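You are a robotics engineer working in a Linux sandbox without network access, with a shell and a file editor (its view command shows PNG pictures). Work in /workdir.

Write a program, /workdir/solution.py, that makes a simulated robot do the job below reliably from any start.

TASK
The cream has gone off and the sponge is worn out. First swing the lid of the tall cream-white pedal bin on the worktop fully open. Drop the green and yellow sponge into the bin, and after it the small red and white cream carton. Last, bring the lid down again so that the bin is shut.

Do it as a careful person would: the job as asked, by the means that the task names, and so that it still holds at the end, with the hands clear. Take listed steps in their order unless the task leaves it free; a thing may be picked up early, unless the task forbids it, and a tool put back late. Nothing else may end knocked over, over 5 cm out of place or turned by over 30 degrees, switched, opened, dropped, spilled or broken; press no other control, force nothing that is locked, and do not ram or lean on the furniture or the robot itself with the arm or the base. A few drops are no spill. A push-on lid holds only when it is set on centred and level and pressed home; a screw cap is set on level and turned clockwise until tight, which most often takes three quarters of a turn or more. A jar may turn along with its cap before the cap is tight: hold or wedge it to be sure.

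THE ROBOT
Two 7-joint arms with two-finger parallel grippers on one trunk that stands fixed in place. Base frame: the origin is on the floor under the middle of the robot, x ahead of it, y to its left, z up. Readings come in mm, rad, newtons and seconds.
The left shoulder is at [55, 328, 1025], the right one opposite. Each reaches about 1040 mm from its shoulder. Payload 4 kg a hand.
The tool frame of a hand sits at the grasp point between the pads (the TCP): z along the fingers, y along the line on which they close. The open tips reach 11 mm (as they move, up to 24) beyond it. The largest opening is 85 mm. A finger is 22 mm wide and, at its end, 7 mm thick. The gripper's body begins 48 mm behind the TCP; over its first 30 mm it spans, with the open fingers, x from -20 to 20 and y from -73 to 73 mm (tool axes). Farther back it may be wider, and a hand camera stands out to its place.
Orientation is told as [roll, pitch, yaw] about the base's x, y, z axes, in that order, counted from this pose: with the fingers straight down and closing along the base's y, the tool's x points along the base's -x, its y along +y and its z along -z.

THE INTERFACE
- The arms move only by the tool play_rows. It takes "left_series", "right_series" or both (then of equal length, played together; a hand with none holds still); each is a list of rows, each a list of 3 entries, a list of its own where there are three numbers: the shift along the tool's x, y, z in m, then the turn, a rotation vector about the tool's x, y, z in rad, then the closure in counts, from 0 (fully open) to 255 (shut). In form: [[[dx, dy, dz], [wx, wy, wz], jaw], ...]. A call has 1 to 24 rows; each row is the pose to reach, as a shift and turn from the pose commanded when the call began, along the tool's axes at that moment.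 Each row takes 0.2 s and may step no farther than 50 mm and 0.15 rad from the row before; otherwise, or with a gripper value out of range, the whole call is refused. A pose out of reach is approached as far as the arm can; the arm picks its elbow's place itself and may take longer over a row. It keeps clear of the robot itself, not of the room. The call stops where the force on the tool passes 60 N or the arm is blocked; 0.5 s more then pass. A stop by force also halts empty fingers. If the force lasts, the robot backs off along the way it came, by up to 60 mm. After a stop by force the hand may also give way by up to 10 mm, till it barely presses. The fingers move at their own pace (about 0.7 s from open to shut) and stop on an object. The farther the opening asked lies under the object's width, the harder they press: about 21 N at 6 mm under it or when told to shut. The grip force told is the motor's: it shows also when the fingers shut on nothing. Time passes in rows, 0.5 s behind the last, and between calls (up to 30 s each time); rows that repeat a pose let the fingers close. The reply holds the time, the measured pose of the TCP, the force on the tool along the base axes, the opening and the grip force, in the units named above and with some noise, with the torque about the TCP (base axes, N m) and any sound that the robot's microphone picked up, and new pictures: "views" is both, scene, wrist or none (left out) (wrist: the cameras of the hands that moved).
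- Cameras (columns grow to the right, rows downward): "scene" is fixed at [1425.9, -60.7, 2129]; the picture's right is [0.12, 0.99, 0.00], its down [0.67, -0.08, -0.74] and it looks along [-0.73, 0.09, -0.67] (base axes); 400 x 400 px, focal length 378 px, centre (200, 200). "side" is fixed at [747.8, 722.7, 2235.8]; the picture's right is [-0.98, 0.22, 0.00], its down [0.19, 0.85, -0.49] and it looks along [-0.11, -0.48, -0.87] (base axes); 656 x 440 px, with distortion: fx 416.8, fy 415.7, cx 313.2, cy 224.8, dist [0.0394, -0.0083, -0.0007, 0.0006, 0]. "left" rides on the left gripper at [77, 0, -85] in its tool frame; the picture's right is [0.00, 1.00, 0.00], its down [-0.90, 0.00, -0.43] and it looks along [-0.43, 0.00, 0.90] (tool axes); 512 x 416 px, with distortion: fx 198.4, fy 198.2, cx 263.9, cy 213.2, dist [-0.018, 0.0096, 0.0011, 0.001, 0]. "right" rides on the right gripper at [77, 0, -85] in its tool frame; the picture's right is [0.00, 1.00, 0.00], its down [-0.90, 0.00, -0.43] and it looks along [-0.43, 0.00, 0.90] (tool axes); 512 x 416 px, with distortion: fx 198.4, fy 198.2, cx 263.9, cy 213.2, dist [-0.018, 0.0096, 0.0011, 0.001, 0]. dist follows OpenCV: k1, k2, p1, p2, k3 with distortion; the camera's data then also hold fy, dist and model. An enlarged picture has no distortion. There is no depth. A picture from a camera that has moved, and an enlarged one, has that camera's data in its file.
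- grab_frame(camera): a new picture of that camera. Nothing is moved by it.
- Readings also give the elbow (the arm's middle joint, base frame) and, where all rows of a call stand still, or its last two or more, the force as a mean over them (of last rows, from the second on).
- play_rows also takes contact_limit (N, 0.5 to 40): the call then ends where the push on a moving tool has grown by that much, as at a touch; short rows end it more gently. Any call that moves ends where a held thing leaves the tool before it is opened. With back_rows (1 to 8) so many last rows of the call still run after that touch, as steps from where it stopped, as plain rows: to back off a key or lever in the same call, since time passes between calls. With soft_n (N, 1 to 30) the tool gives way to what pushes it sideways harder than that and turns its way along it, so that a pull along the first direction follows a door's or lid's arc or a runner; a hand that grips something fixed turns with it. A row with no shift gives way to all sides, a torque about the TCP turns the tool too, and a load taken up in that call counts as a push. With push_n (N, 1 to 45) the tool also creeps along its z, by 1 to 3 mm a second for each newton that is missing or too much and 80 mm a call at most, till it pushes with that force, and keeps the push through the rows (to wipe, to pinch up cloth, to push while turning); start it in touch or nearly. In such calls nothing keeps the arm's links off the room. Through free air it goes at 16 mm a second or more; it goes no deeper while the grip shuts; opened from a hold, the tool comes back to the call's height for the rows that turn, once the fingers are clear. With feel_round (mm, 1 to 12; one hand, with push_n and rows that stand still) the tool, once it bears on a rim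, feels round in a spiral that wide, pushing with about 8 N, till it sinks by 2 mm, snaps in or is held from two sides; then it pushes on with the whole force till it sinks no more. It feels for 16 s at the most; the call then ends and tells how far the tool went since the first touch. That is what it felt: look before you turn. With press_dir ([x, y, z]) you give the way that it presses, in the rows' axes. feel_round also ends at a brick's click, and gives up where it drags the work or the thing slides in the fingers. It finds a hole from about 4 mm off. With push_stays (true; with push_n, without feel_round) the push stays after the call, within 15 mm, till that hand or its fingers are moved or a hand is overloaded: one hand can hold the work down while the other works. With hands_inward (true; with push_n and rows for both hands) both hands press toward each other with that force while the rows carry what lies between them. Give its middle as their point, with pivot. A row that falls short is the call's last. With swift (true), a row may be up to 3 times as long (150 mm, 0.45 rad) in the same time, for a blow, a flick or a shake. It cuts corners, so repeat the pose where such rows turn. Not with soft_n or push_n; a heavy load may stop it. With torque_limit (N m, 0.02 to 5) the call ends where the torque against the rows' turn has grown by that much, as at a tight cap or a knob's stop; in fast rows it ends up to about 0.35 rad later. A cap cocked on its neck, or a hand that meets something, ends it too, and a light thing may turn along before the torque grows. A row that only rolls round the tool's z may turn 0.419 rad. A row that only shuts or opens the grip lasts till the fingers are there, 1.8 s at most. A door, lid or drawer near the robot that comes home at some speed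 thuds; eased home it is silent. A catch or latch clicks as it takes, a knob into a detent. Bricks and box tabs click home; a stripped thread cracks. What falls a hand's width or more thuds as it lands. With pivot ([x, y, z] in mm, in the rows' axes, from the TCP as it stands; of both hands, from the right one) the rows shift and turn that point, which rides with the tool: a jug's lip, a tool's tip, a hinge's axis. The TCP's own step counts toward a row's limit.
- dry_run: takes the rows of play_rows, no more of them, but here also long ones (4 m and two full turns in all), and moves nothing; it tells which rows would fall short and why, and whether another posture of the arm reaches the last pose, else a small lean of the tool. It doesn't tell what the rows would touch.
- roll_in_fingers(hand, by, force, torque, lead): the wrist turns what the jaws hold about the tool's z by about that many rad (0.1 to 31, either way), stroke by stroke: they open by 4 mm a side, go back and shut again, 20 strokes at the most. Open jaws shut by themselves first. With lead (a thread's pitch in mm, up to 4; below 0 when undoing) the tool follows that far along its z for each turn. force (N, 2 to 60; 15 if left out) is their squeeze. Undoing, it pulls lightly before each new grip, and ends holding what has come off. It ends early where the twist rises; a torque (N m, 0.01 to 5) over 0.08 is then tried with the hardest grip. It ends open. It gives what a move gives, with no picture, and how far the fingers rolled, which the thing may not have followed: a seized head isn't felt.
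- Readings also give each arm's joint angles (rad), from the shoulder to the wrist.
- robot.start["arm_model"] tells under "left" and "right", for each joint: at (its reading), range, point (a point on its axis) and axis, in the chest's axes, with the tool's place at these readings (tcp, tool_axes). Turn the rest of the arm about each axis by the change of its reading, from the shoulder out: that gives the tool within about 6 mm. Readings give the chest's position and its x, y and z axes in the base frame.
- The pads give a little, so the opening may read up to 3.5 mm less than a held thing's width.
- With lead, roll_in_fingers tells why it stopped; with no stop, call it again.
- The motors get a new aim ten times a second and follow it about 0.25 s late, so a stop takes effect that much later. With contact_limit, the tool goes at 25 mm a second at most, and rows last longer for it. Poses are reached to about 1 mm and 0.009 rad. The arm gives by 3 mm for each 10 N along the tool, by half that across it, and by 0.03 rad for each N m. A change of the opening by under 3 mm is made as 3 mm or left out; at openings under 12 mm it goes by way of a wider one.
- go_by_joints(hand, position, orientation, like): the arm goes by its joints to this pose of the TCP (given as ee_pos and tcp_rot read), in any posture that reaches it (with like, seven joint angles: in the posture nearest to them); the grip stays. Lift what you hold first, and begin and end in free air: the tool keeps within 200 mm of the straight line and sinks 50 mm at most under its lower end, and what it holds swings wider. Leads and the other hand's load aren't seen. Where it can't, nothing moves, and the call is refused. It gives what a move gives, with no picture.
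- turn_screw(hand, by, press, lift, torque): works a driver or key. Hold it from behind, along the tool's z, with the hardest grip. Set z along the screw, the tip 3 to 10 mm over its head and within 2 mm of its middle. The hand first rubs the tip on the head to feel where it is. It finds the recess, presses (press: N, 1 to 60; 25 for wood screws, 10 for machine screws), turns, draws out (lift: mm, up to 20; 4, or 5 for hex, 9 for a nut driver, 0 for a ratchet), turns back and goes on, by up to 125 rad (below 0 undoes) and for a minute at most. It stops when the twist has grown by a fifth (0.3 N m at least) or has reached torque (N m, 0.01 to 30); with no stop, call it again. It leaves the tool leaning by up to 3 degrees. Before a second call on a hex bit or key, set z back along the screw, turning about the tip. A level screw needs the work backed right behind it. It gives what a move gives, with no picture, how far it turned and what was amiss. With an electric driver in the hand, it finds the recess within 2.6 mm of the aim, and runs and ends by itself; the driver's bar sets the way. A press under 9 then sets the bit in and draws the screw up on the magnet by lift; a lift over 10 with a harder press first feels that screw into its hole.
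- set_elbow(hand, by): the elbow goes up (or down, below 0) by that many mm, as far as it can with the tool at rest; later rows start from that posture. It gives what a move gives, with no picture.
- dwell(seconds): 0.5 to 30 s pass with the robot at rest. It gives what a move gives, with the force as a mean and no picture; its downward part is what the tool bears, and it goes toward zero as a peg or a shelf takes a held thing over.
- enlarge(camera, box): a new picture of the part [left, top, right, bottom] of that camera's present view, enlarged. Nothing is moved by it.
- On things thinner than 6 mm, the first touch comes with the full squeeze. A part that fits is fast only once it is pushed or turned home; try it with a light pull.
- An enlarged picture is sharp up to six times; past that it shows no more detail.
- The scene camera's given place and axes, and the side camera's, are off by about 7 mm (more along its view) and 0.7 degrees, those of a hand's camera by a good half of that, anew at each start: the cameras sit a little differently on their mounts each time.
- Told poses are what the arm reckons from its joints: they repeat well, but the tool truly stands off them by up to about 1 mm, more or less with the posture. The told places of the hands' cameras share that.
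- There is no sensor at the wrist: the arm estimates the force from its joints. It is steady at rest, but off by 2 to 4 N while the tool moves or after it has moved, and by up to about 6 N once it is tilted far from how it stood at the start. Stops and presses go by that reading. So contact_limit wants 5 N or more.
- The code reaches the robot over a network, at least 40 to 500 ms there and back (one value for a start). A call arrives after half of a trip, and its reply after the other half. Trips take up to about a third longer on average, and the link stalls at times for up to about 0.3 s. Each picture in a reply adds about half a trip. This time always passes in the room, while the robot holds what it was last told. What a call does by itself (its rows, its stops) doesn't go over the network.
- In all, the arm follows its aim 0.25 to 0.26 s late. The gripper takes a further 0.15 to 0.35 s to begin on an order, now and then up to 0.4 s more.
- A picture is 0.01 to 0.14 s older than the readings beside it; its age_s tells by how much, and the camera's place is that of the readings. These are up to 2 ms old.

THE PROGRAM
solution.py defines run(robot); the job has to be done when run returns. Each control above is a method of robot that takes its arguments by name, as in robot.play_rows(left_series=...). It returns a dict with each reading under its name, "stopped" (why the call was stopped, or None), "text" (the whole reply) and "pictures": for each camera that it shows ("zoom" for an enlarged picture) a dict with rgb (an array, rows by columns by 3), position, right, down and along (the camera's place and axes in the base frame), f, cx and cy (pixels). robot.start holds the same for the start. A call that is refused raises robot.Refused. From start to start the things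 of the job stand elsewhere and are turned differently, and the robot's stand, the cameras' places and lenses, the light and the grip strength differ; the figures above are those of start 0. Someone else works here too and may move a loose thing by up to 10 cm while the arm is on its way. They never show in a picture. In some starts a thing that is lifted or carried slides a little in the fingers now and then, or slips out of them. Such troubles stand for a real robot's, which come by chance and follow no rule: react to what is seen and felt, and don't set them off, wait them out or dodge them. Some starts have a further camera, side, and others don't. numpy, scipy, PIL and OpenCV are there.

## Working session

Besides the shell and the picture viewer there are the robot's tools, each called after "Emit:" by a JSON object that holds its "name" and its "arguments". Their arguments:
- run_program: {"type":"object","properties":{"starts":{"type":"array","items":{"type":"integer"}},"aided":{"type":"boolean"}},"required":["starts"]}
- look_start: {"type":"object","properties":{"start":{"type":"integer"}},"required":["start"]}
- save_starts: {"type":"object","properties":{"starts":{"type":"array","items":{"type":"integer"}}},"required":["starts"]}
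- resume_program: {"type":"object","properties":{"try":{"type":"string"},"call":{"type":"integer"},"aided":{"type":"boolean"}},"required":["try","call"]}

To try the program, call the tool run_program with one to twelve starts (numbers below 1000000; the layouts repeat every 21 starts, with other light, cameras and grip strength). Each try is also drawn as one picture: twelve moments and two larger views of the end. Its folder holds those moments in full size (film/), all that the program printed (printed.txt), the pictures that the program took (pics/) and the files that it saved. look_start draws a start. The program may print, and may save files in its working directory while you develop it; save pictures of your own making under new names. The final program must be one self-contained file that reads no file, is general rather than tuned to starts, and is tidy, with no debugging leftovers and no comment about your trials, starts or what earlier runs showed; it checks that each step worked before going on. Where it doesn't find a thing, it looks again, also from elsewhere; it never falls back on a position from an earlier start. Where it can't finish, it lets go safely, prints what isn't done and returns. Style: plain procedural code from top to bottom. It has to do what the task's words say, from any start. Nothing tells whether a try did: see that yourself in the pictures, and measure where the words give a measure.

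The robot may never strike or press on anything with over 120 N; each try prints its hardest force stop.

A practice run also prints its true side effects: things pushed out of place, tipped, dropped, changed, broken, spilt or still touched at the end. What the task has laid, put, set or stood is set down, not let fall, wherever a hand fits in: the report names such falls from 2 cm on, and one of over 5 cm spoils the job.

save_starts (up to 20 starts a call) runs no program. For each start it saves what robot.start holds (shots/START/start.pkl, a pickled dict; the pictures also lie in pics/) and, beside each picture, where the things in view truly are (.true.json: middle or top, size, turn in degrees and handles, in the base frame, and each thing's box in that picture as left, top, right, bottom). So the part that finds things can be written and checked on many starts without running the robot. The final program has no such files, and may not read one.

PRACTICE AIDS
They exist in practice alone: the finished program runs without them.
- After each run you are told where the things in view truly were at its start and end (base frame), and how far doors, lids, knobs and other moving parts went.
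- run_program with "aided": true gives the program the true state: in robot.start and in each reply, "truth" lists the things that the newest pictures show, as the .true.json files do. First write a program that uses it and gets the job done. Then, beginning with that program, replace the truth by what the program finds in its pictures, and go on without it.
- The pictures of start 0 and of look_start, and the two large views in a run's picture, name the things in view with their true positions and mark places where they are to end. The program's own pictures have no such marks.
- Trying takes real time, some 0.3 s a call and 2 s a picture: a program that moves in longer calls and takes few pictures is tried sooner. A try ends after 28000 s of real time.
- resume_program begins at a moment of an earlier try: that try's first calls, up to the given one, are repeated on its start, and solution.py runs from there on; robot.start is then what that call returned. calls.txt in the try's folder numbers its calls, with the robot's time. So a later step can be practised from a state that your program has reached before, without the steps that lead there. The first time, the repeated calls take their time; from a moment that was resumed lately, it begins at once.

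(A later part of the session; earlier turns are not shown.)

```bash
sed -n 420,960p /workdir/solution.py
```

```text
def glide(robot, hand, poses, step=35, step_turn=0.1, **limits):
    """Move the tool on straight lines through the poses; true if it arrives."""
    way = steps_through([tool_pose(hand)] + poses, step, step_turn)
    for first in range(0, len(way), 24):
        p, r = tool_pose(hand)
        part = way[first:first + 24]
        rows = [[(r.T @ (to_p - p) / 1000).tolist(), turn_vector(r.T @ to_r).tolist(), JAW[hand]]
                for to_p, to_r in part]
        try:
            reply = note(robot.play_rows(**{hand + "_series": rows}, **limits))
        except robot.Refused:
            return False
        if reply["stopped"] or np.linalg.norm(tool_pose(hand)[0] - part[-1][0]) > 10:
            return False
    return True


def retrace(robot, hand, poses, step):
    """Take the tool back to the beginning of a way on which it has stopped."""
    way = poses[:1] + steps_through(poses, 12, 0.06)
    gaps = [np.linalg.norm(p - tool_pose(hand)[0]) for p, _ in way]
    return glide(robot, hand, way[np.argmin(gaps):0:-2] + way[:1], step=step)


def pose_of(hand, q):
    p, r, _, _ = forward(hand, q)
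    return p[0], r[0]


def glide_to_posture(robot, hand, goal, within, **how):
    """Move the tool straight to a posture's pose if that is free and ends near the posture."""
    need = min(25, clearance(hand, np.array([joints(hand), goal]), **how).min() - 6)
    pose = pose_of(hand, goal)
    end = foresee(hand, steps_through([tool_pose(hand), pose], 25, 0.08), need, **how)
    return end is not None and np.abs(end - goal).max() < within and glide(robot, hand, [pose])


def go_by_joints(robot, hand, goal, barred, **how):
    """Go to a posture in short legs in joint space. A leg that goes wrong is barred."""
    first = joints(hand)
    for q in np.linspace(first, goal, int(np.abs(goal - first).max() / 1.1) + 2)[1:]:
        p, r = pose_of(hand, q)
        orientation = Rotation.from_matrix(r @ TOOL_DOWN).as_euler("xyz")
        try:
            note(robot.go_by_joints(hand=hand, position=p.tolist(),
                                    orientation=orientation.tolist(), like=q.tolist()))
        except robot.Refused:
            if not glide_to_posture(robot, hand, q, 0.35, **how):
                barred.append(joints(hand))
        if np.abs(joints(hand) - q).max() > 0.35:
            barred.append(q)
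            return False
    return True


def is_at(hand, q):
    """Whether the tool stands at the pose of this posture."""
    (p, r), (to_p, to_r) = tool_pose(hand), pose_of(hand, q)
    return np.linalg.norm(p - to_p) < 8 and np.linalg.norm(turn_vector(r.T @ to_r)) < 0.04


def travel(robot, hand, goal, **how):
    """Take the arm through free air to a posture; true if the tool gets to its pose."""
    barred = []
    for _ in range(5):
        if glide_to_posture(robot, hand, goal, 0.3, **how):
            return True
        route = find_route(hand, goal, barred, **how)
        if route is None:
            return False
        if is_at(hand, route[0]) or glide_to_posture(robot, hand, route[0], 0.35, **how):
            if all(go_by_joints(robot, hand, q, barred, **how) for q in route[1:]):
                if not is_at(hand, goal):
                    glide_to_posture(robot, hand, goal, 0.8, **how)
            if is_at(hand, goal):
                return True
    return False


def raise_hands(robot):
    """Draw both hands back toward the shoulders and up above the bin's height."""
    for hand in HANDS:
        p, r = tool_pose(hand)
        back = unit((ARM[hand]["shoulder"] - p) * [1, 1, 0])
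        drawn = p + 45 * back
        raised = np.array([drawn[0], drawn[1], max(p[2], BIN_RIM + 105)])
        tilted = turn(0.6 * np.cross(back, -UP)) @ r
        glide(robot, hand, [(drawn, r), (raised, tilted)], step_turn=0.08)


def rest(robot, hand):
    """Open an empty hand and fold its arm up, clear of the lid and of the other arm's work."""
    if JAW[hand]:
        set_opening(robot, hand, FULL_OPENING)
    options = np.array([[outward, -0.5, 0, 1.6, 0, 1.2, 0] for outward in (-0.7, -1.3, -1.9, 0)])
    room = np.min([clearance(hand, options, a) for a in np.linspace(0, LID_OPEN, 4)], axis=0)
    for q in options[np.argsort(-np.minimum(room, 130), kind="stable")[:2]]:
        if np.abs(joints(hand) - q).max() < 0.35 or travel(robot, hand, q):
            return True
    return False


# ---------------------------------------------------------------- plans

def fork_depth(tilt):
    """How much of the tab lies between the fingers."""
    return 22 + 18 * np.sin(tilt)


def fork_opening(style):
    return max(26, fork_depth(style["tilt"]) * np.sin(style["tilt"]) + 19)


def fork_pose(style, angle, back=0.0):
    """Pose with the tab loose between the fingers, for the lid at this angle.

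    The hand comes from one side of the tab. As the lid rises its swing toward the front goes
    from one value to another, and it tilts toward the lid's underside to stay within reach.
    """
    share = min(angle / LID_OPEN, 1)
    swing = style["swing"][0] + share * (style["swing"][1] - style["swing"][0])
    tilt, side = style["tilt"] * share ** 2, style["side"]
    inward = np.array([-np.sin(swing), side * np.cos(swing), 0])
    outward = np.array([np.cos(swing), side * np.sin(swing), 0])
    z = inward * np.cos(tilt) + UP * np.sin(tilt)
    depth = fork_depth(tilt)
    tip = np.array([BIN_RADIUS + 6, side * (depth - TAB_HALF_WIDTH), 2]) + 11 * outward
    p = tip - inward * depth / 2 + z * (depth / 2 * np.cos(tilt) - TIP_REACH - back)
    middle, axes = lid_frame(WORLD["bin"], angle)
    return middle + axes @ p, axes @ tool_axes(z, outward)


def fork_path(style, opening):
    """Lid angles and poses for going in at the tab, swinging the lid and drawing out."""
    first, last = WORLD["lid"], (LID_OPEN + FORK_PLAY) * opening
    stages = [(first, 70), (first, 35)] + [(angle, 0) for angle in np.linspace(first, last, 15)]
    stages += [(last, 35), (last, 70)]
    angles = np.minimum([angle for angle, _ in stages], LID_OPEN)
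    return angles, [fork_pose(style, *stage) for stage in stages]


def plan_swing(opening, tried):
    """The best way to swing the lid as (hand, style, first posture), or None.

    The postures are sought at the open end of the swing, where there are the fewest.
    """
    ends = [(0, 0), (20, 0), (40, 0), (-12, 0), (0, 15), (20, 15), (0, 30), (-12, 30), (0, 42),
            (-12, 42), (-12, 52)]
    styles = [{"side": side, "swing": np.radians([first, last]), "tilt": np.radians(tilt)}
              for side in (1, -1) for first in (0, 25, 50, 75) for last, tilt in ends]
    order = -1 if opening else 1
    angles = fork_path(styles[0], opening)[0][::order]
    paths = stack_paths([fork_path(style, opening)[1][::order] for style in styles])
    price = np.array([2.5 * s["tilt"] + 0.5 * abs(s["swing"][0] - s["swing"][1]) for s in styles])
    plans = []
    for hand in HANDS:
        q, which = postures(hand, list(zip(paths[0][:, 2], paths[1][:, 2])), 24)
        if not len(q):
            continue
        q = follow(hand, q, [part[which][:, 1::-1] for part in paths])[0][:, -1]
        trails, cost = follow(hand, q, [part[which] for part in paths])
        trails, first = trails[:, 1:], trails[:, -1 if opening else 1]
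        cost += price[which] + effort(hand, first) + repetition(hand, first, tried)
        best = np.argsort(cost)[:150]
        cost = cost[best] + crowding(hand, trails[best], 12, angles, opening=45, at_tab=True)
        plans += [(c, hand, styles[which[k]], first[k]) for c, k in zip(cost, best) if c < np.inf]
    return min(plans, key=lambda plan: plan[0])[1:] if plans else None


def grasp_poses(thing):
    """Poses that grip a thing, each with its price and the distance to come in from."""
    centre, axes, size = thing["centre"], thing["axes"], thing["size"]
    top = 2 * centre[2] - WORKTOP
    tall = top > WORKTOP + 80
    height = max(top - 19, WORKTOP + 27)
    out = []
    for k, sign in itertools.product(range(3), (1, -1)):
        if abs(axes[2, k]) > 0.5 or size[k] > 70:
            continue
        y = sign * axes[:, k]
        upright = tool_axes(-UP, np.cross(y, -UP))
        for lean, slant in itertools.product((0, 15, -15, 30, -30, 45, -45), (0, 10, -10, 20, -20)):
            if tall and abs(slant) > 10:
                continue
            r = upright @ turn(np.radians([0, lean, 0])) @ turn(np.radians([slant, 0, 0]))
            rise = 0 if tall else 35 * np.sin(np.radians(abs(slant))) + abs(lean) / 15
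            p = np.array([centre[0], centre[1], height + rise])
            if not tall:
                p -= r[:, 2] * [8, 8, 0]
            back = max(OVER_CLUTTER + 75 - p[2], 115 * -r[2, 2]) / -r[2, 2]
            out.append((p, r, abs(lean) / (60 if tall else 30) + abs(slant) / 8, back))
    return out


def load_balls(thing, p, r):
    """Balls in the tool frame that cover a thing gripped at this pose."""
    size = np.sort(thing["size"])
    along = thing["axes"][:, np.argmax(thing["size"])] * (size[2] - size[0]) / 2
    centres = (thing["centre"] + np.outer([-1, 0, 1], along) - p) @ r
    return np.column_stack([centres, np.full(3, np.hypot(size[0], size[1]) / 2 + 6)])


def ways_round_lid(start, hand):
    """Short lines over the worktop from a point to the bin's axis that pass the open lid."""
    goal = np.array([*WORLD["bin"][:2], 0])
    front, sideways, _ = lid_frame(WORLD["bin"], 0.0)[1].T
    sideways = sideways * np.sign(sideways @ (ARM[hand]["shoulder"] - goal))
    lines = []
    for room in (60, 85, 115):
        behind, beside, before = (goal + along * front + (BIN_RADIUS + room) * sideways
                                  for along in (-175 - room / 2, -140, -120 + room / 2))
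        for vias in ([], [before], [beside], [behind, before]):
            line = np.array([start * [1, 1, 0]] + vias + [goal])
            probe = np.vstack([np.linspace(a, b, 12) for a, b in zip(line, line[1:])])
            gaps = bin_gap(probe[None] + (HINGE_Z + 125) * UP, LID_OPEN)[0]
            if gaps.min() > min(0.8 * room, gaps[0] - 5):
                if vias or not lines:
                    lines.append(line)
                break
    return lines


def plan_carry(hand, q, load):
    """Cost and corner poses of the best way from a posture to over the open bin, or None."""
    p, r = pose_of(hand, q)
    reach_down = np.max(load[:, 3] - load[:, :3] @ r[2])
    clear = p + UP * max(0, OVER_CLUTTER + 20 + reach_down - p[2])
    toward = azimuth(WORLD["bin"] - ARM[hand]["shoulder"])
    corners, prices = [], []
    for (rank, line), dip, swing, roll in itertools.product(
            enumerate(ways_round_lid(p + r @ load[1, :3], hand)),
            np.radians([60, 45, 30, 15]), np.radians([0, 30, -30]), np.radians(range(0, 360, 30))):
        z = heading(toward + swing) * np.cos(dip) - UP * np.sin(dip)
        end = tool_axes(z, UP) @ turn([0, 0, roll])
        twist = np.linalg.norm(turn_vector(r.T @ end))
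        if abs(end[2, 1]) > 0.45 or twist > 2.1:
            continue
        level = BIN_RIM + 35 + max(np.max(load[:, 3] - load[:, :3] @ end[2]), 45)
        way = [(point - end @ load[1, :3] * [1, 1, 0] + level * UP, end) for point in line]
        price = 0.3 * rank + 0.6 * twist + abs(end[2, 1])
        corners.append([(p, r)] + way)
        prices.append(price)
        if len(way) > 2:
            corners.append([(p, r), (clear, r)] + way[1:])
            prices.append(price + 0.3)
    if not corners:
        return None
    paths = stack_paths([steps_through(way, 45, 0.13) for way in corners])
    trails, cost = follow(hand, np.tile(q, (len(corners), 1)), paths)
    cost += prices
    best = np.flatnonzero(cost < np.inf)
    cost = cost[best] + crowding(hand, trails[best], 8, opening=60, low=True, load=load)
    return (cost.min(), corners[best[cost.argmin()]][1:]) if np.any(cost < np.inf) else None


def plan_grasp(thing, tried):
    """The best way to take a thing from which it can be carried to the bin, or None."""
    grasps = grasp_poses(thing)
    paths = stack_paths([[(p - r[:, 2] * back * k / 4, r) for k in range(1, 5)]
                         for p, r, _, back in grasps])
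    options = []
    for hand in HANDS:
        q, which = postures(hand, [grasp[:2] for grasp in grasps], 14)
        if not len(q):
            continue
        trails, cost = follow(hand, q, [part[which] for part in paths])
        cost += np.array([grasp[2] for grasp in grasps])[which] + effort(hand, trails[:, -1])
        cost += repetition(hand, trails[:, -1], tried)
        best = np.argsort(cost)[:200]
        cost = cost[best] + crowding(hand, trails[best], 8, opening=FULL_OPENING, low=True)
        options += [(c, hand, which[k], trails[k]) for c, k in zip(cost, best) if c < np.inf]
    plans, weighed = [], []
    for cost, hand, k, trail in sorted(options, key=lambda option: option[0]):
        if len(weighed) >= (6 if plans else 30):
            break
        if any(hand == h and np.abs(trail[0] - q).max() < 0.5 for h, q in weighed):
            continue
        weighed.append((hand, trail[0]))
        p, r, _, back = grasps[k]
        lifted = solve(hand, trail[:1], p + 50 * UP, r, 6)[0][0]
        carry = plan_carry(hand, lifted, load_balls(thing, p, r))
        if carry:
            plans.append((cost + carry[0], hand, trail[-1], (p, r, back)))
    return min(plans, key=lambda plan: plan[0])[1:] if plans else None


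def viewpoints(target, bearing, height, distance):
    """Poses whose camera sees the target from about this bearing and height, with prices."""
    out = []
    for off, rise, far, roll in itertools.product((0, 20, -20, 45, -45), (0, 15, -15),
                                                  (1, 0.8, 1.3), (0, 45, -45)):
        up = height + np.radians(rise)
        sight = -heading(bearing + np.radians(off)) * np.cos(up) - UP * np.sin(up)
        r = tool_axes(sight, UP) @ turn([0, 0, np.radians(roll)]) @ turn([0, 0.12, 0])
        price = abs(off) / 25 + abs(rise) / 20 + 3 * abs(far - 1) + abs(roll) / 60
        out.append((target - sight * distance * far - r @ CAMERA_PLACE, r, price))
    return out


def viewpoints_over_bin():
    """Poses whose camera sees the floor of the open bin between the fingers, with prices."""
    out = []
    for swing, dip, rise in itertools.product(range(-75, 76, 25), (55, 45, 35), (190, 240)):
        ahead = heading(azimuth(WORLD["bin"]) + np.radians(swing))
        r = tool_axes(ahead * np.cos(np.radians(dip)) - UP * np.sin(np.radians(dip)), UP)
        eye = np.append(WORLD["bin"][:2], BIN_RIM + rise) - 85 * ahead
        out.append((eye - r @ CAMERA_PLACE, r, (55 - dip) / 20))
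    return out


def go_to_view(robot, hands, views):
    """Take one of the hands to the best of the viewpoints; returns that hand, or None."""
    options = []
    for hand in hands:
        q, which = postures(hand, [view[:2] for view in views], 6)
        cost = np.array([view[2] for view in views])[which] + effort(hand, q)
        cost += crowding(hand, q[:, None], ROOMY - 15)
        options += [(cost[k], hand, q[k]) for k in np.argsort(cost)[:3] if cost[k] < np.inf]
    for _, hand, q in sorted(options, key=lambda option: option[0]):
        if travel(robot, hand, q):
            return hand
        rest(robot, hand)
    return None


# ---------------------------------------------------------------- pictures

def block(xs, ys, zs):
    return np.array(list(itertools.product(xs, ys, zs)), float)


def rings(profile, count=48):
    """Points on a body of revolution, from its (radius, height) pairs."""
    circle = heading(np.linspace(0, 2 * np.pi, count, endpoint=False))
    return np.vstack([radius * circle + height * UP for radius, height in profile])


def project(view, points):
    """Pixels and depths of points in a view."""
    seen = (points - view["position"]) @ view["axes"]
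    pixels = view["centre"] + view["focus"] * seen[..., :2] / np.maximum(seen[..., 2:], 1)
    return pixels, seen[..., 2]


def silhouette(view, points):
    """The points that bound a convex body in a view, in order round it, and their pixels."""
    pixels, depth = project(view, points)
    ahead = np.flatnonzero(depth > 10)
    if len(ahead) >= 3:
        ahead = ahead[cv2.convexHull(pixels[ahead].astype("f4"), returnPoints=False)[:, 0]]
    return points[ahead], pixels[ahead]


def paint(image, view, points, value):
    pixels = silhouette(view, points)[1]
    if len(pixels) >= 3:
        cv2.fillConvexPoly(image, np.round(pixels * 8).astype("i4"), value, shift=3)


def robot_mask(view):
    """1 where a view shows the room, 0 where the robot's arms may be in the way."""
    mask = np.ones(view["rgb"].shape[:2], "f4")
    ball = rings([(np.cos(a), np.sin(a)) for a in np.linspace(-1.3, 1.3, 5)], 10)
    for hand in HANDS:
        centres, radii = arm_balls(hand, joints(hand))
        balls = centres[0][:, None] + radii[:, None, None] * ball
        if view["name"] != hand:
            for k in range(len(balls)):
                paint(mask, view, balls[k:k + 2 if k < 12 else k + 1].reshape(-1, 3), 0)
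            continue
        p, r = tool_pose(hand)
        y = NOW[hand + "_gripper_width"] / 2
        tip = TIP_REACH + 3 - 12 * (2 * y / FULL_OPENING) ** 2
        for side in (1, -1):
            pad = block((-12, 12), (side * (y - 3), side * (y + 10)), (tip - 45, tip))
            links = np.vstack([block((-18, 18), (side * (y - 1), side * (y + 27)), [tip - 48]),
                               block((-20, 20), (0, side * (48 + y / 2)), [-66])])
            for part in (pad, links):
                paint(mask, view, p + part @ r.T, 0)
        paint(mask, view, p + block((-30, 30), (-36, 36), (-90, -56)) @ r.T, 0)
    return mask


def remount(view, fix):
    """A view whose camera is shifted and turned a little on its mount."""
    return dict(view, position=view["position"] + view["axes"] @ fix[:3],
                axes=view["axes"] @ turn(fix[3:]))


def make_view(name, picture):
    """A picture freed of distortion, with its camera, its brightness and the robot's mask."""
    rgb = np.ascontiguousarray(picture["rgb"]).astype("u1")
    focus = np.array([picture["f"], picture.get("fy", picture["f"])])
    centre = np.array([picture["cx"], picture["cy"]]) - 0.5
    inside = np.ones(rgb.shape[:2], "f4")
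    if picture.get("dist") is not None:
        matrix = np.vstack([np.column_stack([np.diag(focus), centre]), UP])
        rgb, inside = (cv2.undistort(image, matrix, np.array(picture["dist"], float))
                       for image in (rgb, inside))
    view = {"name": name, "position": np.array(picture["position"]), "focus": focus,
            "axes": np.column_stack([picture[key] for key in ("right", "down", "along")]),
            "centre": centre, "rgb": rgb,
            "grey": cv2.GaussianBlur(rgb.astype("f4").mean(2), (0, 0), 0.7)}
    view = remount(view, MOUNT[name])
    view["free"] = robot_mask(view) * inside
    return view


def look(robot, cameras):
    """A new view from each of the cameras."""
    return [make_view(name, note(robot.grab_frame(camera=name))["pictures"][name])
            for name in cameras]


def look_closer(robot, view, point, radius):
    """The view and, if the point is in it, an enlarged one of the point's surroundings."""
    pixel, depth = project(view, point)
    half = radius * view["focus"][0] / max(depth, radius)
    box = np.clip([pixel - half, pixel + half], 0, view["rgb"].shape[1::-1]).astype(int)
    if depth < radius or np.min(box[1] - box[0]) < half:
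        return [view]
    reply = note(robot.enlarge(camera=view["name"], box=box.ravel().tolist()))
    return [view, make_view(view["name"], reply["pictures"]["zoom"])]


def sample(image, pixels):
    return map_coordinates(image, [pixels[..., 1], pixels[..., 0]], order=1)


# ---------------------------------------------------------------- finding the bin

DOME = rings([(124.5, -4), (124.5, 6), (110, 18.5), (90, 26.5), (50, 30)])
DRUMS = [rings([(126, WORKTOP), (126, WORKTOP + 19)]),
         rings([(123, WORKTOP + 19), (123, BIN_RIM - 9)]),
         rings([(124.5, BIN_RIM - 9), (124.5, BIN_RIM)])]  # dark foot, body, dark band
HINGE = block((-127.5, -119), (-39, 39), (BIN_RIM - 30, BIN_RIM + 10))
HULL = np.vstack([DRUMS[1], DOME + HINGE_Z * UP])
TAB_EDGES = [block([np.sqrt(125 ** 2 - y ** 2), 144], [y], (-0.5, 4.5)) for y in (-37, -12, 12, 37)]


def bin_parts(place, angle, eye, plain=False):
    """The bin as convex parts (points, cream?, on the lid?), from hindmost to foremost.

    plain: without the tab and the hinge, for a bin whose front is not known.
    """
    foot, axes = np.array([place[0], place[1], 0]), lid_frame(place, 0.0)[1]
    middle, lid_axes = lid_frame(place, angle)
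    body = [(foot + drum, k == 1, False) for k, drum in enumerate(DRUMS)]
    lid = [(middle + DOME @ lid_axes.T, True, True)]
    if plain:
        return body + lid
    lid += [(middle + np.vstack(TAB_EDGES[k:k + 2]) @ lid_axes.T, False, True) for k in range(3)]
    radial, _, normal = (eye - middle) @ lid_axes
    if radial < -50 and normal > 0:
        lid.reverse()
    parts = body + lid if normal > 0 else lid + body
    if (eye - foot) @ axes[:, 0] < 50 and angle < 0.2:
        parts.append((foot + HINGE @ axes.T, False, False))
    return parts


def outline(view, parts):
    """The visible edges of convex parts that should show in a picture.

    Returns points on them, the way (in pixels) to their lighter side, how sure that side is
    (2: cream on a dark part, 1: cream on the room, 0: the tab on the room), and whether they
    move with the lid.
    """
    hulls = [silhouette(view, points) + tuple(marks) for points, *marks in parts]
    hulls = [hull for hull in hulls if len(hull[0]) >= 3]
    points, inward, owner = [np.zeros((0, 3))], [np.zeros((0, 2))], []
    for k, (corners, pixels, _, _) in enumerate(hulls):
        sides = np.roll(corners, -1, 0) - corners
        lengths = np.linalg.norm(np.cross(sides, unit(corners - view["position"])), axis=1)
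        run = np.append(0, np.cumsum(lengths))
        share, side = np.modf(np.interp(np.arange(2, run[-1], 4), run, np.arange(len(run))))
        side = side.astype(int)
        points.append(corners[side] + share[:, None] * sides[side])
        inward.append(unit((np.roll(pixels, -1, 0) - pixels)[side] @ [[0, 1], [-1, 0]]))
        owner += [k] * len(side)
    points, inward, owner = np.vstack(points), np.vstack(inward), np.array(owner, int)
    pixels, depth = project(view, points)
    probes = pixels + np.array([1, -1])[:, None, None] * inward * view["focus"] / depth[:, None]
    front = np.full((2, len(points)), -1)
    for k, (_, corners, _, _) in enumerate(hulls):
        normals = (np.roll(corners, -1, 0) - corners) @ [[0, 1], [-1, 0]]
        front[(probes @ normals.T >= (corners * normals).sum(1)).all(-1)] = k
    inner, outer = front
    cream, on_lid = np.array([hull[2:] for hull in hulls] + [(False, False)]).T
    keep = (inner == owner) & (outer < owner)
    keep &= (cream[inner] != cream[outer]) | (on_lid[inner] & (outer < 0))
    toward = np.where(cream[owner, None], inward, -inward)
    sure = np.where(outer >= 0, 2, cream[owner])
    return points[keep], toward[keep], sure[keep], on_lid[owner[keep]]


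def contrast(view, parts, gap, shifts=np.zeros((1, 3))):
    """How much of an outline is lighter on its light side, for each shift of the parts."""
    points, toward, sure, _ = outline(view, parts)
    pixels, depth = project(view, points[sure > 0] + shifts[:, None])
    across = toward[sure > 0] * (gap * view["focus"][0] / np.maximum(depth, 50))[..., None]
    total = np.zeros(len(shifts))
    for far in (0.6, 1.3):
        light, dark = (pixels + side * far * across for side in (1, -1))
        ratio = (sample(view["grey"], light) + 15) / (sample(view["grey"], dark) + 15)
        seen = sample(view["free"], light) * sample(view["free"], dark) * (depth > 50)
        total += (np.tanh(np.log(ratio) / 0.35) * seen).sum(1)
    return total / 2


def guess_bin(views, wrong):
    """The likeliest place of the shut bin within reach, away from those that proved wrong."""
    shifts = block(range(-52, 53, 15), range(-52, 53, 15), [0])
    places, scores = [], []
    for anchor in block(range(180, 1000, 120), range(-840, 841, 120), [0]):
        places.append(anchor + shifts)
        scores.append(sum(contrast(view, [(HULL + anchor, True, False)], 18, shifts)
                          for view in views))
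    places, scores = np.vstack(places), np.concatenate(scores)
    for place in wrong:
        scores[np.linalg.norm(places[:, :2] - place[:2], axis=1) < 130] *= 0.6
    return places[scores.argmax()]


def match_edges(view, points, toward, certain, reach):
    """How far (mm) beside each outline point the clearest edge lies, and which are in view."""
    pixels, depth = project(view, points)
    scale = view["focus"][0] / depth
    span = np.maximum(reach * scale, 2.5)
    places = np.linspace(-1, 1, 41)
    line = pixels[:, None] + (places * span[:, None])[..., None] * toward[:, None]
    nudge = toward[:, None] * np.maximum(0.8, span / 20)[:, None, None]
    step = sample(view["grey"], line + nudge) - sample(view["grey"], line - nudge)
    step = np.where(certain[:, None], step, np.maximum(step, -0.6 * step))
    free = sample(view["free"], line + 2 * nudge) * sample(view["free"], line - 2 * nudge) > 0.99
    peak = (step * free * (1 - 0.5 * places ** 2))[:, 1:-1].argmax(1) + 1
    before, top, after = (step[np.arange(len(step)), peak + k] for k in (-1, 0, 1))
    found = (top > 5) & (top >= before) & (top >= after) & free[:, 20]
    between = (after - before) / np.maximum(2 * (2 * top - before - after), 1e-6)
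```

```bash
sed -n 960,1510p /workdir/solution.py
```

```text
    between = (after - before) / np.maximum(2 * (2 * top - before - after), 1e-6)
    return np.where(found, (places[peak] + between / 20) * span / scale, np.nan), free[:, 20]


def fit_bin(views, place, angle, doubt, plain=False):
    """Fit the bin's place and its lid's angle to the edges in views.

    doubt: how far off the given x, y, heading and angle may be. The errors of the cameras'
    mounts are fitted along. Also returns these, and the share of each view's outline that its
    picture bears out.
    """
    names = sorted({view["name"] for view in views})
    spread = np.concatenate([doubt] + [HAND_MOUNT_ERROR if name in HANDS else FIXED_MOUNT_ERROR
                                       for name in names])
    first = np.append(place, [angle] + [0] * 6 * len(names))
    guess = first.copy()
    for reach in (18, 18, 12, 12, 8, 8, 5, 4, 3, 3):
        normal, right, shares = np.diag(spread ** -2.0), (first - guess) / spread ** 2, []
        middle, axes = lid_frame(guess[:3], 0.0)
        hinge = middle - HINGE_OFFSET * axes[:, 0]
        for view in views:
            k = 4 + 6 * names.index(view["name"])
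            view = remount(view, guess[k:k + 6])
            parts = bin_parts(guess[:3], guess[3], view["position"], plain)
            points, toward, sure, on_lid = outline(view, parts)
            offset, visible = match_edges(view, points, toward, sure == 2, reach)
            shares.append(np.sum(~np.isnan(offset)) / (visible.sum() + 10))
            sight, along = points - view["position"], view["axes"][:, 2]
            across = toward @ view["axes"][:, :2].T
            across -= np.outer((across * sight).sum(1) / (sight @ along), along)
            rows = np.zeros((len(points), len(guess)))
            rows[:, :2] = across[:, :2]
            rows[:, 2] = np.cross(points - middle, across)[:, 2]
            rows[:, 3] = on_lid * (np.cross(across, points - hinge) @ axes[:, 1])
            rows[:, k:k + 3] = -across @ view["axes"]
            rows[:, k + 3:k + 6] = np.cross(across, sight) @ view["axes"]
            noise = np.hypot(2.5, 2 * (sight @ along) / view["focus"][0])
            weight = np.nan_to_num(1 / noise ** 2 / (1 + (offset / (0.4 * reach)) ** 2))
            normal += rows.T @ (rows * weight[:, None])
            right += rows.T @ np.nan_to_num(offset * weight)
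        guess += np.linalg.solve(normal, right)
    return guess[:3], guess[3], dict(zip(names, guess[4:].reshape(-1, 6))), np.array(shares)


def locate_bin(views, place, angle):
    """The bin in views from two sides, near a place and with its lid near an angle, or None."""
    shifts = block(range(-120, 121, 8), range(-120, 121, 8), [0])
    hull = [(HULL + place * [1, 1, 0], True, False)]
    scores = sum(contrast(view, bin_parts(place, angle, view["position"]) if angle else hull,
                          10, shifts) for view in views)
    place = place + shifts[scores.argmax()]
    doubt = [30, 30, 0.2, 0.05] if angle else [30, 30, 1e-3, 1e-4]
    place, angle, fixes, _ = fit_bin(views, place, angle, doubt, plain=not angle)
    trued = [remount(view, fixes[view["name"]]) for view in views]
    fronts = np.radians(np.arange(0, 360, 3))
    scores = np.array([
        sum(contrast(view, bin_parts([*place[:2], front], angle, view["position"]), 3)[0]
            for view in trued) for front in place[2] + fronts])
    margin = scores.max() - scores[np.abs(wrap(fronts - fronts[scores.argmax()])) > 0.4].max()
    place[2] = wrap(place[2] + fronts[scores.argmax()])
    place, angle, fixes, shares = fit_bin(views, place, angle, [10, 10, 0.05, doubt[3]])
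    return (place, angle, fixes) if margin > 12 and np.median(shares) > 0.45 else None


def mouth_is_open(views):
    """Whether any view shows the dark inside of the bin where the shut lid would be."""
    mouth = rings([(radius, BIN_RIM) for radius in (25, 50, 70, 85)], 24) + WORLD["bin"] * [1, 1, 0]
    greys = []
    for view in views:
        pixels, depth = project(view, mouth)
        free = (sample(view["free"], pixels) > 0.9) & (depth > 50)
        if free.mean() > 0.35 and view["position"][2] > BIN_RIM + 50:
            greys.append(np.median(sample(view["grey"], pixels[free])))
    return min(greys, default=255) < 80


def bin_has_moved(views, step=8):
    """Whether the views show the bin clearly better at another place than where it was."""
    span = step * np.arange(-14, 15)
    shifts, total = block(span, span, [0]), 0
    for view in views:
        parts = bin_parts(WORLD["bin"], WORLD["lid"], view["position"])
        scores = contrast(view, parts, step, shifts).reshape(len(span), -1)
        slack = 3 if view["name"] in HANDS else 9
        total += cv2.dilate(scores, np.ones((slack, slack)))
    here = total[len(span) // 2, len(span) // 2]
    return total.max() > 1.25 * here + 15


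# ---------------------------------------------------------------- finding the sponge and the carton

# A thing's model holds its size, points on its skin with their normals and kinds of surface,
# the colours to seek it by (keys) and to tell it by in the bin (marks), the likeness that a close
# look must show (sure), the share of its width that the fingers are told to close to (squeeze)
# and its turn on each face it may rest on.

GREEN, YELLOW, RED, LABEL = range(4)  # kinds of surface
TRUST = np.array([1, 0.8, 1.5, 0.3])  # how telling each kind is


def ramp(value, low, high):
    return np.clip((value - low) / (high - low), 0, 1)


def colours(view):
    """For each kind of surface, how well each pixel fits it, from 0 to 1."""
    smooth = cv2.GaussianBlur(view["rgb"].astype("f4") / 255, (0, 0), 0.6)
    hue, rich, bright = cv2.split(cv2.cvtColor(smooth, cv2.COLOR_RGB2HSV))

    def near(middle, spread):
        return ramp(np.abs(wrap(hue - middle, 360)), spread + 5, spread - 5)

    green = near(130, 42) * ramp(rich, 0.12, 0.24) * ramp(bright, 0.06, 0.14)
    washed_out = 0.25 * ramp(bright, 0.9, 0.99)
    yellow = near(55, 20) * ramp(rich + washed_out, 0.2, 0.36) * ramp(bright, 0.2, 0.35)
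    red = near(0, 20) * ramp(rich + 0.2 * bright, 0.4, 0.55) * ramp(bright, 0.16, 0.3)
    pale = ramp(rich, 0.45, 0.25) * ramp(bright, 0.3, 0.55)
    glare = 0.5 * pale * ramp(bright, 0.85, 0.95)  # may hide yellow or red
    sky = 0.5 * near(190, 20) * ramp(rich, 0.15, 0.3) * ramp(bright, 0.2, 0.3)  # may hide green
    return np.maximum([green, yellow, red, pale], [sky, glare, 0.6 * glare, red])


def box_skin(size):
    """Points spread over a box's faces, and their normals scaled by the area they stand for."""
    counts = np.round(size / 7).astype(int)
    lines = [(np.arange(n) + 0.5 - n / 2) * length / n for n, length in zip(counts, size)]
    points, normals = [], []
    for k, sign in itertools.product(range(3), (1, -1)):
        face = block(*lines[:k], [sign * size[k] / 2], *lines[k + 1:])
        points.append(face)
        normals.append(np.tile(sign * np.eye(3)[k] / size[k] / len(face), (len(face), 1)))
    return np.vstack(points), np.vstack(normals) * size.prod()


def sponge_model():
    """Yellow foam under a green scourer. It rests flat, flipped, on an edge or on an end."""
    size = np.array([90.0, 60.0, 32.0])
    points, normals = box_skin(size)
    return {"size": size, "points": points, "normals": normals,
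            "kinds": np.where(points[:, 2] > 8, GREEN, YELLOW),
            "keys": [GREEN, YELLOW], "marks": [GREEN, YELLOW], "sure": 0.55, "squeeze": 0.63,
            "rests": turn(np.pi / 2 * np.array([[0, 0, 0], [2, 0, 0], [1, 0, 0], [0, 1, 0]]))}


def carton_model():
    """White with red ends, ears and foot bands, and a yellow cap. It stands or lies."""
    size = np.array([55.0, 55.0, 119.0])
    points, normals = box_skin(size)
    cap, cap_normals = box_skin(np.array([24.0, 24.0, 14.0]))
    x, y, z = np.abs(points[:, 0]), np.abs(points[:, 1]), points[:, 2]
    red = (np.abs(z) > 59) | ((x > 27) & (z - y > 33)) | ((y > 27) & (z < -43))
    bare = (z < 59) | (np.hypot(x, y) > 18)
    return {"size": size, "points": np.vstack([points[bare], cap + 66.5 * UP]),
            "normals": np.vstack([normals[bare], cap_normals]),
            "kinds": np.append(np.where(red, RED, LABEL)[bare], [YELLOW] * len(cap)),
            "keys": [RED, YELLOW], "marks": [RED], "sure": 0.3, "squeeze": 0.8,
            "rests": turn(np.pi / 2 * np.array([[0, 0, 0], [1, 0, 0], [0, 1, 0]]))}


def evidence(view):
    """What each pixel says for or against each kind of surface. The bin and arms hide things."""
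    says = TRUST[:, None, None] * (2 * colours(view) - 1) * view["free"]
    hidden = np.zeros(view["free"].shape, "u1")
    for points, _, _ in bin_parts(WORLD["bin"], WORLD["lid"], view["position"]):
        paint(hidden, view, points, 1)
    says[:, hidden > 0] = np.maximum(says[:, hidden > 0], 0) * [[1], [0], [1], [0]]
    return np.pad(says, ((0, 0), (1, 1), (1, 1)))


def halo(view, size, centres, axes):
    """Pixels just outside the outline of a box, for each of many poses."""
    middle, depth = project(view, centres[:, None])
    corners = centres[:, None] + block(*np.outer(size, [-0.5, 0.5])) @ axes.swapaxes(1, 2)
    ways = rings([(1, 0)], 20)[:, :2]
    reach = ((project(view, corners)[0] - middle) @ ways.T).max(1)
    reach += 2 + 7 * view["focus"][0] / np.maximum(depth, 50)
    return middle + ways * (reach[:, None] / np.maximum(ways @ ways.T, 0.01)).min(2)[..., None]


def likeness(view, says, model, centres, axes, every):
    """How much speaks for a thing at each of many poses, and how much could at best.

    A colour that goes on beyond the thing's outline speaks against it.
    """
    def read(kinds, pixels):
        pixels = np.clip(pixels + 1.5, 0, np.array(says.shape[:0:-1]) - 1).astype(int)
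        return says[kinds, pixels[..., 1], pixels[..., 0]]

    points, normals, kinds = (model[key][::every] for key in ("points", "normals", "kinds"))
    eye = (view["position"] - centres)[:, None] @ axes
    area = np.maximum(eye[:, 0] @ normals.T - (points * normals).sum(1), 0)
    area /= np.linalg.norm(eye, axis=2)
    pixels, depth = project(view, centres[:, None] + points @ axes.swapaxes(1, 2))
    score = (area * read(kinds, pixels) * (depth > 30)).sum(1)
    around = halo(view, model["size"], centres, axes)
    for kind in np.unique(kinds):
        score -= 2 * read(kind, around).clip(0).mean(1) * (area @ (kinds == kind))
    return score, area @ TRUST[kinds]


def fit_thing(view, says, model, rest, seed):
    """The thing, resting on a given face and covering a seed point, as it best explains a view."""
    extent = np.abs(rest) @ model["size"]
    yaws = RNG.uniform(-np.pi, np.pi, (1500, 1))
    offsets = turn(yaws * UP) @ (RNG.uniform(-0.6, 0.6, (1500, 3)) * extent)[..., None]
    tries = np.hstack([seed[:2] + offsets[:, :2, 0], yaws])
    for every, keep, spread in [(5, 12, 12), (3, 5, 8), (1, 2, 5), (1, 1, 3), (1, 1, 2), (1, 1, 0)]:
        centres = np.column_stack([tries[:, :2], np.full(len(tries), WORKTOP + extent[2] / 2)])
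        axes = turn(tries[:, 2:] * UP) @ rest
        score, best = likeness(view, says, model, centres, axes, every)
        kept = tries[np.argsort(-score)[:keep]]
        tries = np.repeat(kept, 40, 0) + RNG.uniform(-1, 1, (40 * keep, 3)) * spread * [1, 1, 0.03]
        tries = np.vstack([kept, tries])
    k = score.argmax()
    return {"centre": centres[k], "axes": axes[k], "size": model["size"],
            "score": score[k], "share": score[k] / best[k]}


def in_reach(point):
    """Whether a point is outside the bin, in front of the robot and within an arm's length."""
    spans = [np.linalg.norm((point - ARM[hand]["shoulder"])[:2]) for hand in HANDS]
    outside = np.linalg.norm(point[:2] - WORLD["bin"][:2]) > BIN_RADIUS
    return outside and point[0] > -50 and 200 < min(spans) < 900


def sightings(view, model, lost_at):
    """What looks like the thing in a view: right side up, or fallen near where it was lost."""
    says, found = evidence(view), []
    for key in model["keys"]:
        patches = (says[key, 1:-1, 1:-1] > 0.1).astype("u1")
        patches = cv2.morphologyEx(patches, cv2.MORPH_CLOSE, np.ones((3, 3)))
        _, _, stats, middles = cv2.connectedComponentsWithStats(patches)
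        for area, middle in zip(stats[1:, 4], middles[1:]):
            ray = view["axes"] @ np.append((middle - view["centre"]) / view["focus"], 1)
            for k, rest in enumerate(model["rests"]):
                level = WORKTOP + 0.85 * np.abs(rest[2]) @ model["size"]
                depth = (level - view["position"][2]) / min(ray[2], -1e-3)
                seed = view["position"] + depth * ray
                fallen = lost_at is not None and np.linalg.norm((seed - lost_at)[:2]) < 400
                fitting = 150 < area * (depth / view["focus"][0]) ** 2 < 12000
                if fitting and (fallen or (k, key) == (0, model["keys"][0])) and in_reach(seed):
                    found.append(fit_thing(view, says, model, rest, seed))
    found.sort(key=lambda fit: -fit["score"])
    return [fit for k, fit in enumerate(found) if in_reach(fit["centre"]) and all(
        np.linalg.norm(fit["centre"] - other["centre"]) > 90 for other in found[:k])]


def spot(views, model, lost_at, least, wrong=()):
    """The most convincing sighting of the thing, or None. Refuted places count for less."""
    best, most = None, least
    for view in views:
        for fit in sightings(view, model, lost_at):
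            worth = fit["share"] * (1 if view["name"] in HANDS else 0.85)
            worth *= 0.6 ** sum(np.linalg.norm(fit["centre"] - place) < 60 for place in wrong)
            if worth > most:
                best, most = fit, worth
    return best


def shows_in_bin(robot, hand, model):
    """Whether a hand's camera sees enough of the thing's colours through the bin's mouth."""
    axis = WORLD["bin"] * [1, 1, 0]
    view = look_closer(robot, look(robot, [hand])[0], axis + (WORKTOP + 55) * UP, 140)[-1]
    mouth = np.zeros(view["free"].shape, "f4")
    paint(mouth, view, rings([(100, BIN_RIM)]) + axis, 1)
    coloured = (colours(view)[model["marks"]] > 0.55).any(0) * mouth * view["free"]
    coloured = cv2.morphologyEx(coloured, cv2.MORPH_OPEN, np.ones((3, 3)))
    area = coloured.sum() * ((view["position"][2] - WORKTOP) / view["focus"][0]) ** 2
    return area > 300


# ---------------------------------------------------------------- the lid

def rest_both(robot):
    return all([rest(robot, hand) for hand in HANDS])


def settled(angle):
    """A measured angle of the lid. Past its balance the lid lies against its stop."""
    return LID_OPEN if angle > LID_OPEN - np.radians(3.5) else angle


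def survey_bin(robot, spread=0.8):
    """Look at the bin with both hands, one from each side; true if that fixes its place."""
    WORLD["doubt"] = 45
    target = np.append(WORLD["bin"][:2], BIN_RIM - 45 + 50 * WORLD["lid"])
    views = []
    for hand, off in zip(HANDS, (-spread, spread)):
        go_to_view(robot, [hand], viewpoints(target, azimuth(-target) + off, 0.6, 480))
        view, = look(robot, [hand])
        views += look_closer(robot, view, target + 45 * UP, 190 + 25 * WORLD["lid"])
        rest(robot, hand)
    found = locate_bin(views, WORLD["bin"], WORLD["lid"])
    if found:
        place, angle, fixes = found
        WORLD.update(bin=place, doubt=0, lid=settled(angle) if WORLD["lid"] else 0.0)
        for hand in HANDS:
            MOUNT[hand] = MOUNT[hand] + fixes[hand]
    return bool(found)


def find_bin(robot):
    """Find the shut bin and the way it faces; true if it is found."""
    views = [make_view(*named) for named in robot.start["pictures"].items()]
    raise_hands(robot)
    wrong = []
    for spread in (0.8, 1.15, 0.5, 0.95, 0.65):
        views = views[-6:] + look(robot, MOUNT)
        WORLD["bin"] = guess_bin(views, wrong)
        if survey_bin(robot, spread):
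            return True
        wrong.append(WORLD["bin"])
    return False


def find_bin_again(robot):
    """Measure anew the place of a bin that may have been shifted; true if it is found."""
    WORLD["doubt"] = 45
    rest_both(robot)
    return any(survey_bin(robot, spread) for spread in (0.8, 1.15, 0.5))


def measure_lid(robot, hand):
    """Update the lid's angle from all cameras, with the given hand near the tab."""
    views = look(robot, MOUNT)
    near = [view for view in views if view["name"] == hand]
    if mouth_is_open(views):
        WORLD["lid"] = settled(fit_bin(near, WORLD["bin"], LID_OPEN, [2, 2, 0.01, 0.03])[1])
    else:
        WORLD["lid"] = 0.0


def fork_lid(robot, hand, poses):
    """Slip the fingers round the tab, swing the lid, ease it home and draw out."""
    went = (glide(robot, hand, poses[:3], step=15, contact_limit=12)
            and glide(robot, hand, poses[3:-3], step=14)
            and glide(robot, hand, poses[-3:-2], step=1.5))
    if went:
        glide(robot, hand, poses[-2:], step=15)
    else:
        retrace(robot, hand, poses[:-2], 5)
    measure_lid(robot, hand)


def bin_is_in_place(robot):
    """Whether new pictures show the bin where it was, the hands' ones to a finer measure."""
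    views = look(robot, MOUNT)
    near = [view for view in views if view["name"] in HANDS]
    return not (bin_has_moved(views) or bin_has_moved(near, step=4))


def go_to_tab(robot, opening, tried):
    """Bring a hand before the tab. Returns it and the poses that swing the lid, or None."""
    for _ in range(4):
        rest_both(robot)
        plan = plan_swing(opening, tried)
        if not plan:
            continue
        hand, style, posture = plan
        tried.append((hand, posture))
        angles, poses = fork_path(style, opening)
        set_opening(robot, hand, fork_opening(style))
        arrived = travel(robot, hand, posture)
        if arrived and foresee(hand, poses, 8, angles, opening=45, at_tab=True) is not None:
            return hand, poses
    return None


def swing_lid(robot, opening):
    """Open the lid fully or shut it; true once the pictures show it so."""
    goal = LID_OPEN if opening else 0.0
    tried, confirmed = [], False
    for _ in range(5):
        ready = go_to_tab(robot, opening, tried)
        if ready and (confirmed or bin_is_in_place(robot)):
            fork_lid(robot, *ready)
        before = WORLD["bin"]
        if WORLD["lid"] == goal or not find_bin_again(robot):
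            break
        confirmed = np.linalg.norm((WORLD["bin"] - before)[:2]) < 12
        if not confirmed:
            tried.clear()
    return WORLD["lid"] == goal


# ---------------------------------------------------------------- the sponge and the carton

def search(robot, model, lost_at, wrong):
    """Look for the thing with all cameras, then from places round the bin; it or None."""
    rest_both(robot)
    views = look(robot, MOUNT)
    if bin_has_moved(views) and find_bin_again(robot):
        views = look(robot, MOUNT)
    thing = spot(views, model, lost_at, 0.2, wrong)
    middle, front = np.append(WORLD["bin"][:2], WORKTOP), azimuth(-WORLD["bin"])
    targets = [middle + far * heading(front + off)
               for off, far in ((1.4, 380), (-1.4, 380), (0, 190), (2.3, 330), (-2.3, 330))]
    for target in targets:
        if thing:
            break
        hand = go_to_view(robot, HANDS, viewpoints(target, front, 0.95, 400))
        if hand:
            thing = spot(look(robot, [hand]), model, lost_at, 0.2, wrong)
            rest(robot, hand)
    return thing


def grasp_moved_along(p, r, thing, seen, most):
    """The grasp, moved along with a thing that is now seen a little off; None if too far off."""
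    sides = np.hstack([seen["axes"], -seen["axes"]]).T[np.tile(seen["size"] < 70, 2)]
    across = unit(r[:, 1] * [1, 1, 0])
    side = sides[(sides @ across).argmax()]
    shift, spin = seen["centre"] - thing["centre"], wrap(azimuth(side) - azimuth(across))
    if np.linalg.norm(shift) > most or abs(shift[2]) > 1 or side @ across < 0.93:
        return None
    spin = turn(spin * UP)
    return seen["centre"] + spin @ (p - thing["centre"]), spin @ r


def draw_back(robot, hand):
    """Draw the open hand back along its fingers until it is above the things on the worktop."""
    p, r = tool_pose(hand)
    if p[2] < OVER_CLUTTER + 70:
        glide(robot, hand, [(p - r[:, 2] * (OVER_CLUTTER + 75 - p[2]) / max(-r[2, 2], 0.6), r)])


def close_in(robot, hand, model, thing, grasp, lost_at):
    """From above the thing, come down round it, steering by the hand's pictures.

    Returns the thing as last seen (or None), and whether the fingers now stand round it.
    """
    p, r, back = grasp
    for first, last, most in ((back, 65, 40), (65, 0, 12)):
        seen = spot(look(robot, [hand]), model, lost_at, model["sure"])
        pose = seen and grasp_moved_along(p, r, thing, seen, most)
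        if not pose:
            return seen, False
        thing, (p, r) = seen, pose
        way = [(p - r[:, 2] * gap, r) for gap in (first, last)]
        whole = steps_through([tool_pose(hand), way[0], pose], 20, 0.08)
        if foresee(hand, whole, 2, low=True) is None or not glide(
                robot, hand, way, contact_limit=12):
            return thing, False
    return thing, True


def pick_up(robot, model, lost_at):
    """Find the thing and grip it. Returns the hand and the balls that cover its load, or None."""
    thing, tried, wrong = None, [], []
    for _ in range(10):
        thing = thing or search(robot, model, lost_at, wrong)
        if not thing:
            return None
        plan, seen = plan_grasp(thing, tried), None
        if plan:
            hand, posture, grasp = plan
            tried.append((hand, posture))
            if not travel(robot, hand, posture):
                rest(robot, hand)
                continue
            seen, around = close_in(robot, hand, model, thing, grasp, lost_at)
            if around:
                p, r = tool_pose(hand)
                width = seen["size"][np.abs(r[:, 1] @ seen["axes"]).argmax()]
                set_opening(robot, hand, model["squeeze"] * width)
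                if holds(hand):
                    return hand, load_balls(seen, p, r)
                set_opening(robot, hand, FULL_OPENING)
            if around or NOW["stopped"]:
                seen, lost_at = None, thing["centre"]
            draw_back(robot, hand)
        if not seen:
            wrong.append(thing["centre"])
        thing = seen
    return None


def carry_over_bin(robot, hand, load):
    """Lift the load and take it over the bin's mouth; true if it is still held there.

    If it is held but cannot be dropped, it is set down again where it was.
    """
    p, r = tool_pose(hand)
    way = [(p + 50 * UP, r)]
    if glide(robot, hand, way, step=15) and holds(hand):
        plan = plan_carry(hand, joints(hand), load)
        way += plan[1] if plan else []
        if plan and glide(robot, hand, way[1:]) and not bin_has_moved(look(robot, MOUNT)):
            return holds(hand)
    if holds(hand):
        retrace(robot, hand, way, 30)
        glide(robot, hand, [(p, r)], contact_limit=8)
    return False


def look_into_bin(robot, model):
    """Whether the thing shows in the bin from straight above."""
    rest_both(robot)
    hand = go_to_view(robot, HANDS, viewpoints_over_bin())
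    return bool(hand) and shows_in_bin(robot, hand, model)


def drop_in_bin(robot, model):
    """Take the thing from the worktop and drop it into the open bin; true once it is in.

    A thing that was let go over the mouth and is nowhere outside counts as in, even if hidden.
    """
    lost_at, dropped = None, False
    for _ in range(12):
        held = pick_up(robot, model, lost_at)
        if not held:
            return dropped or (lost_at is not None and look_into_bin(robot, model))
        hand, load = held
        dropped = carry_over_bin(robot, hand, load)
        set_opening(robot, hand, FULL_OPENING)
        lost_at = tool_pose(hand)[0]
        if np.linalg.norm((lost_at - WORLD["bin"])[:2]) < BIN_RADIUS:
            if shows_in_bin(robot, hand, model) or look_into_bin(robot, model):
                return True
        else:
            draw_back(robot, hand)
    return False


# ---------------------------------------------------------------- the job

def do_steps(robot):
    """Do the steps in their order and return how many of them are done."""
    if not (find_bin(robot) and swing_lid(robot, opening=True)):
        return 0
    if not drop_in_bin(robot, sponge_model()):
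        return 1
    if not drop_in_bin(robot, carton_model()):
        return 2
    if not swing_lid(robot, opening=False):
        return 3
    return 4


def run(robot):
    note(robot.start)
    load_arms(robot.start)
    JAW.update(left=0, right=0)
    MOUNT.update({camera: np.zeros(6) for camera in robot.start["pictures"]})
    WORLD.update(bin=None, doubt=0, lid=0.0)
    done = do_steps(robot)
    rest_both(robot)
    steps = ["open the lid", "drop the sponge into the bin", "drop the carton into the bin",
             "shut the lid"]
    print("Not done: " + ", ".join(steps[done:]) + "." if steps[done:] else "The job is done.")
```

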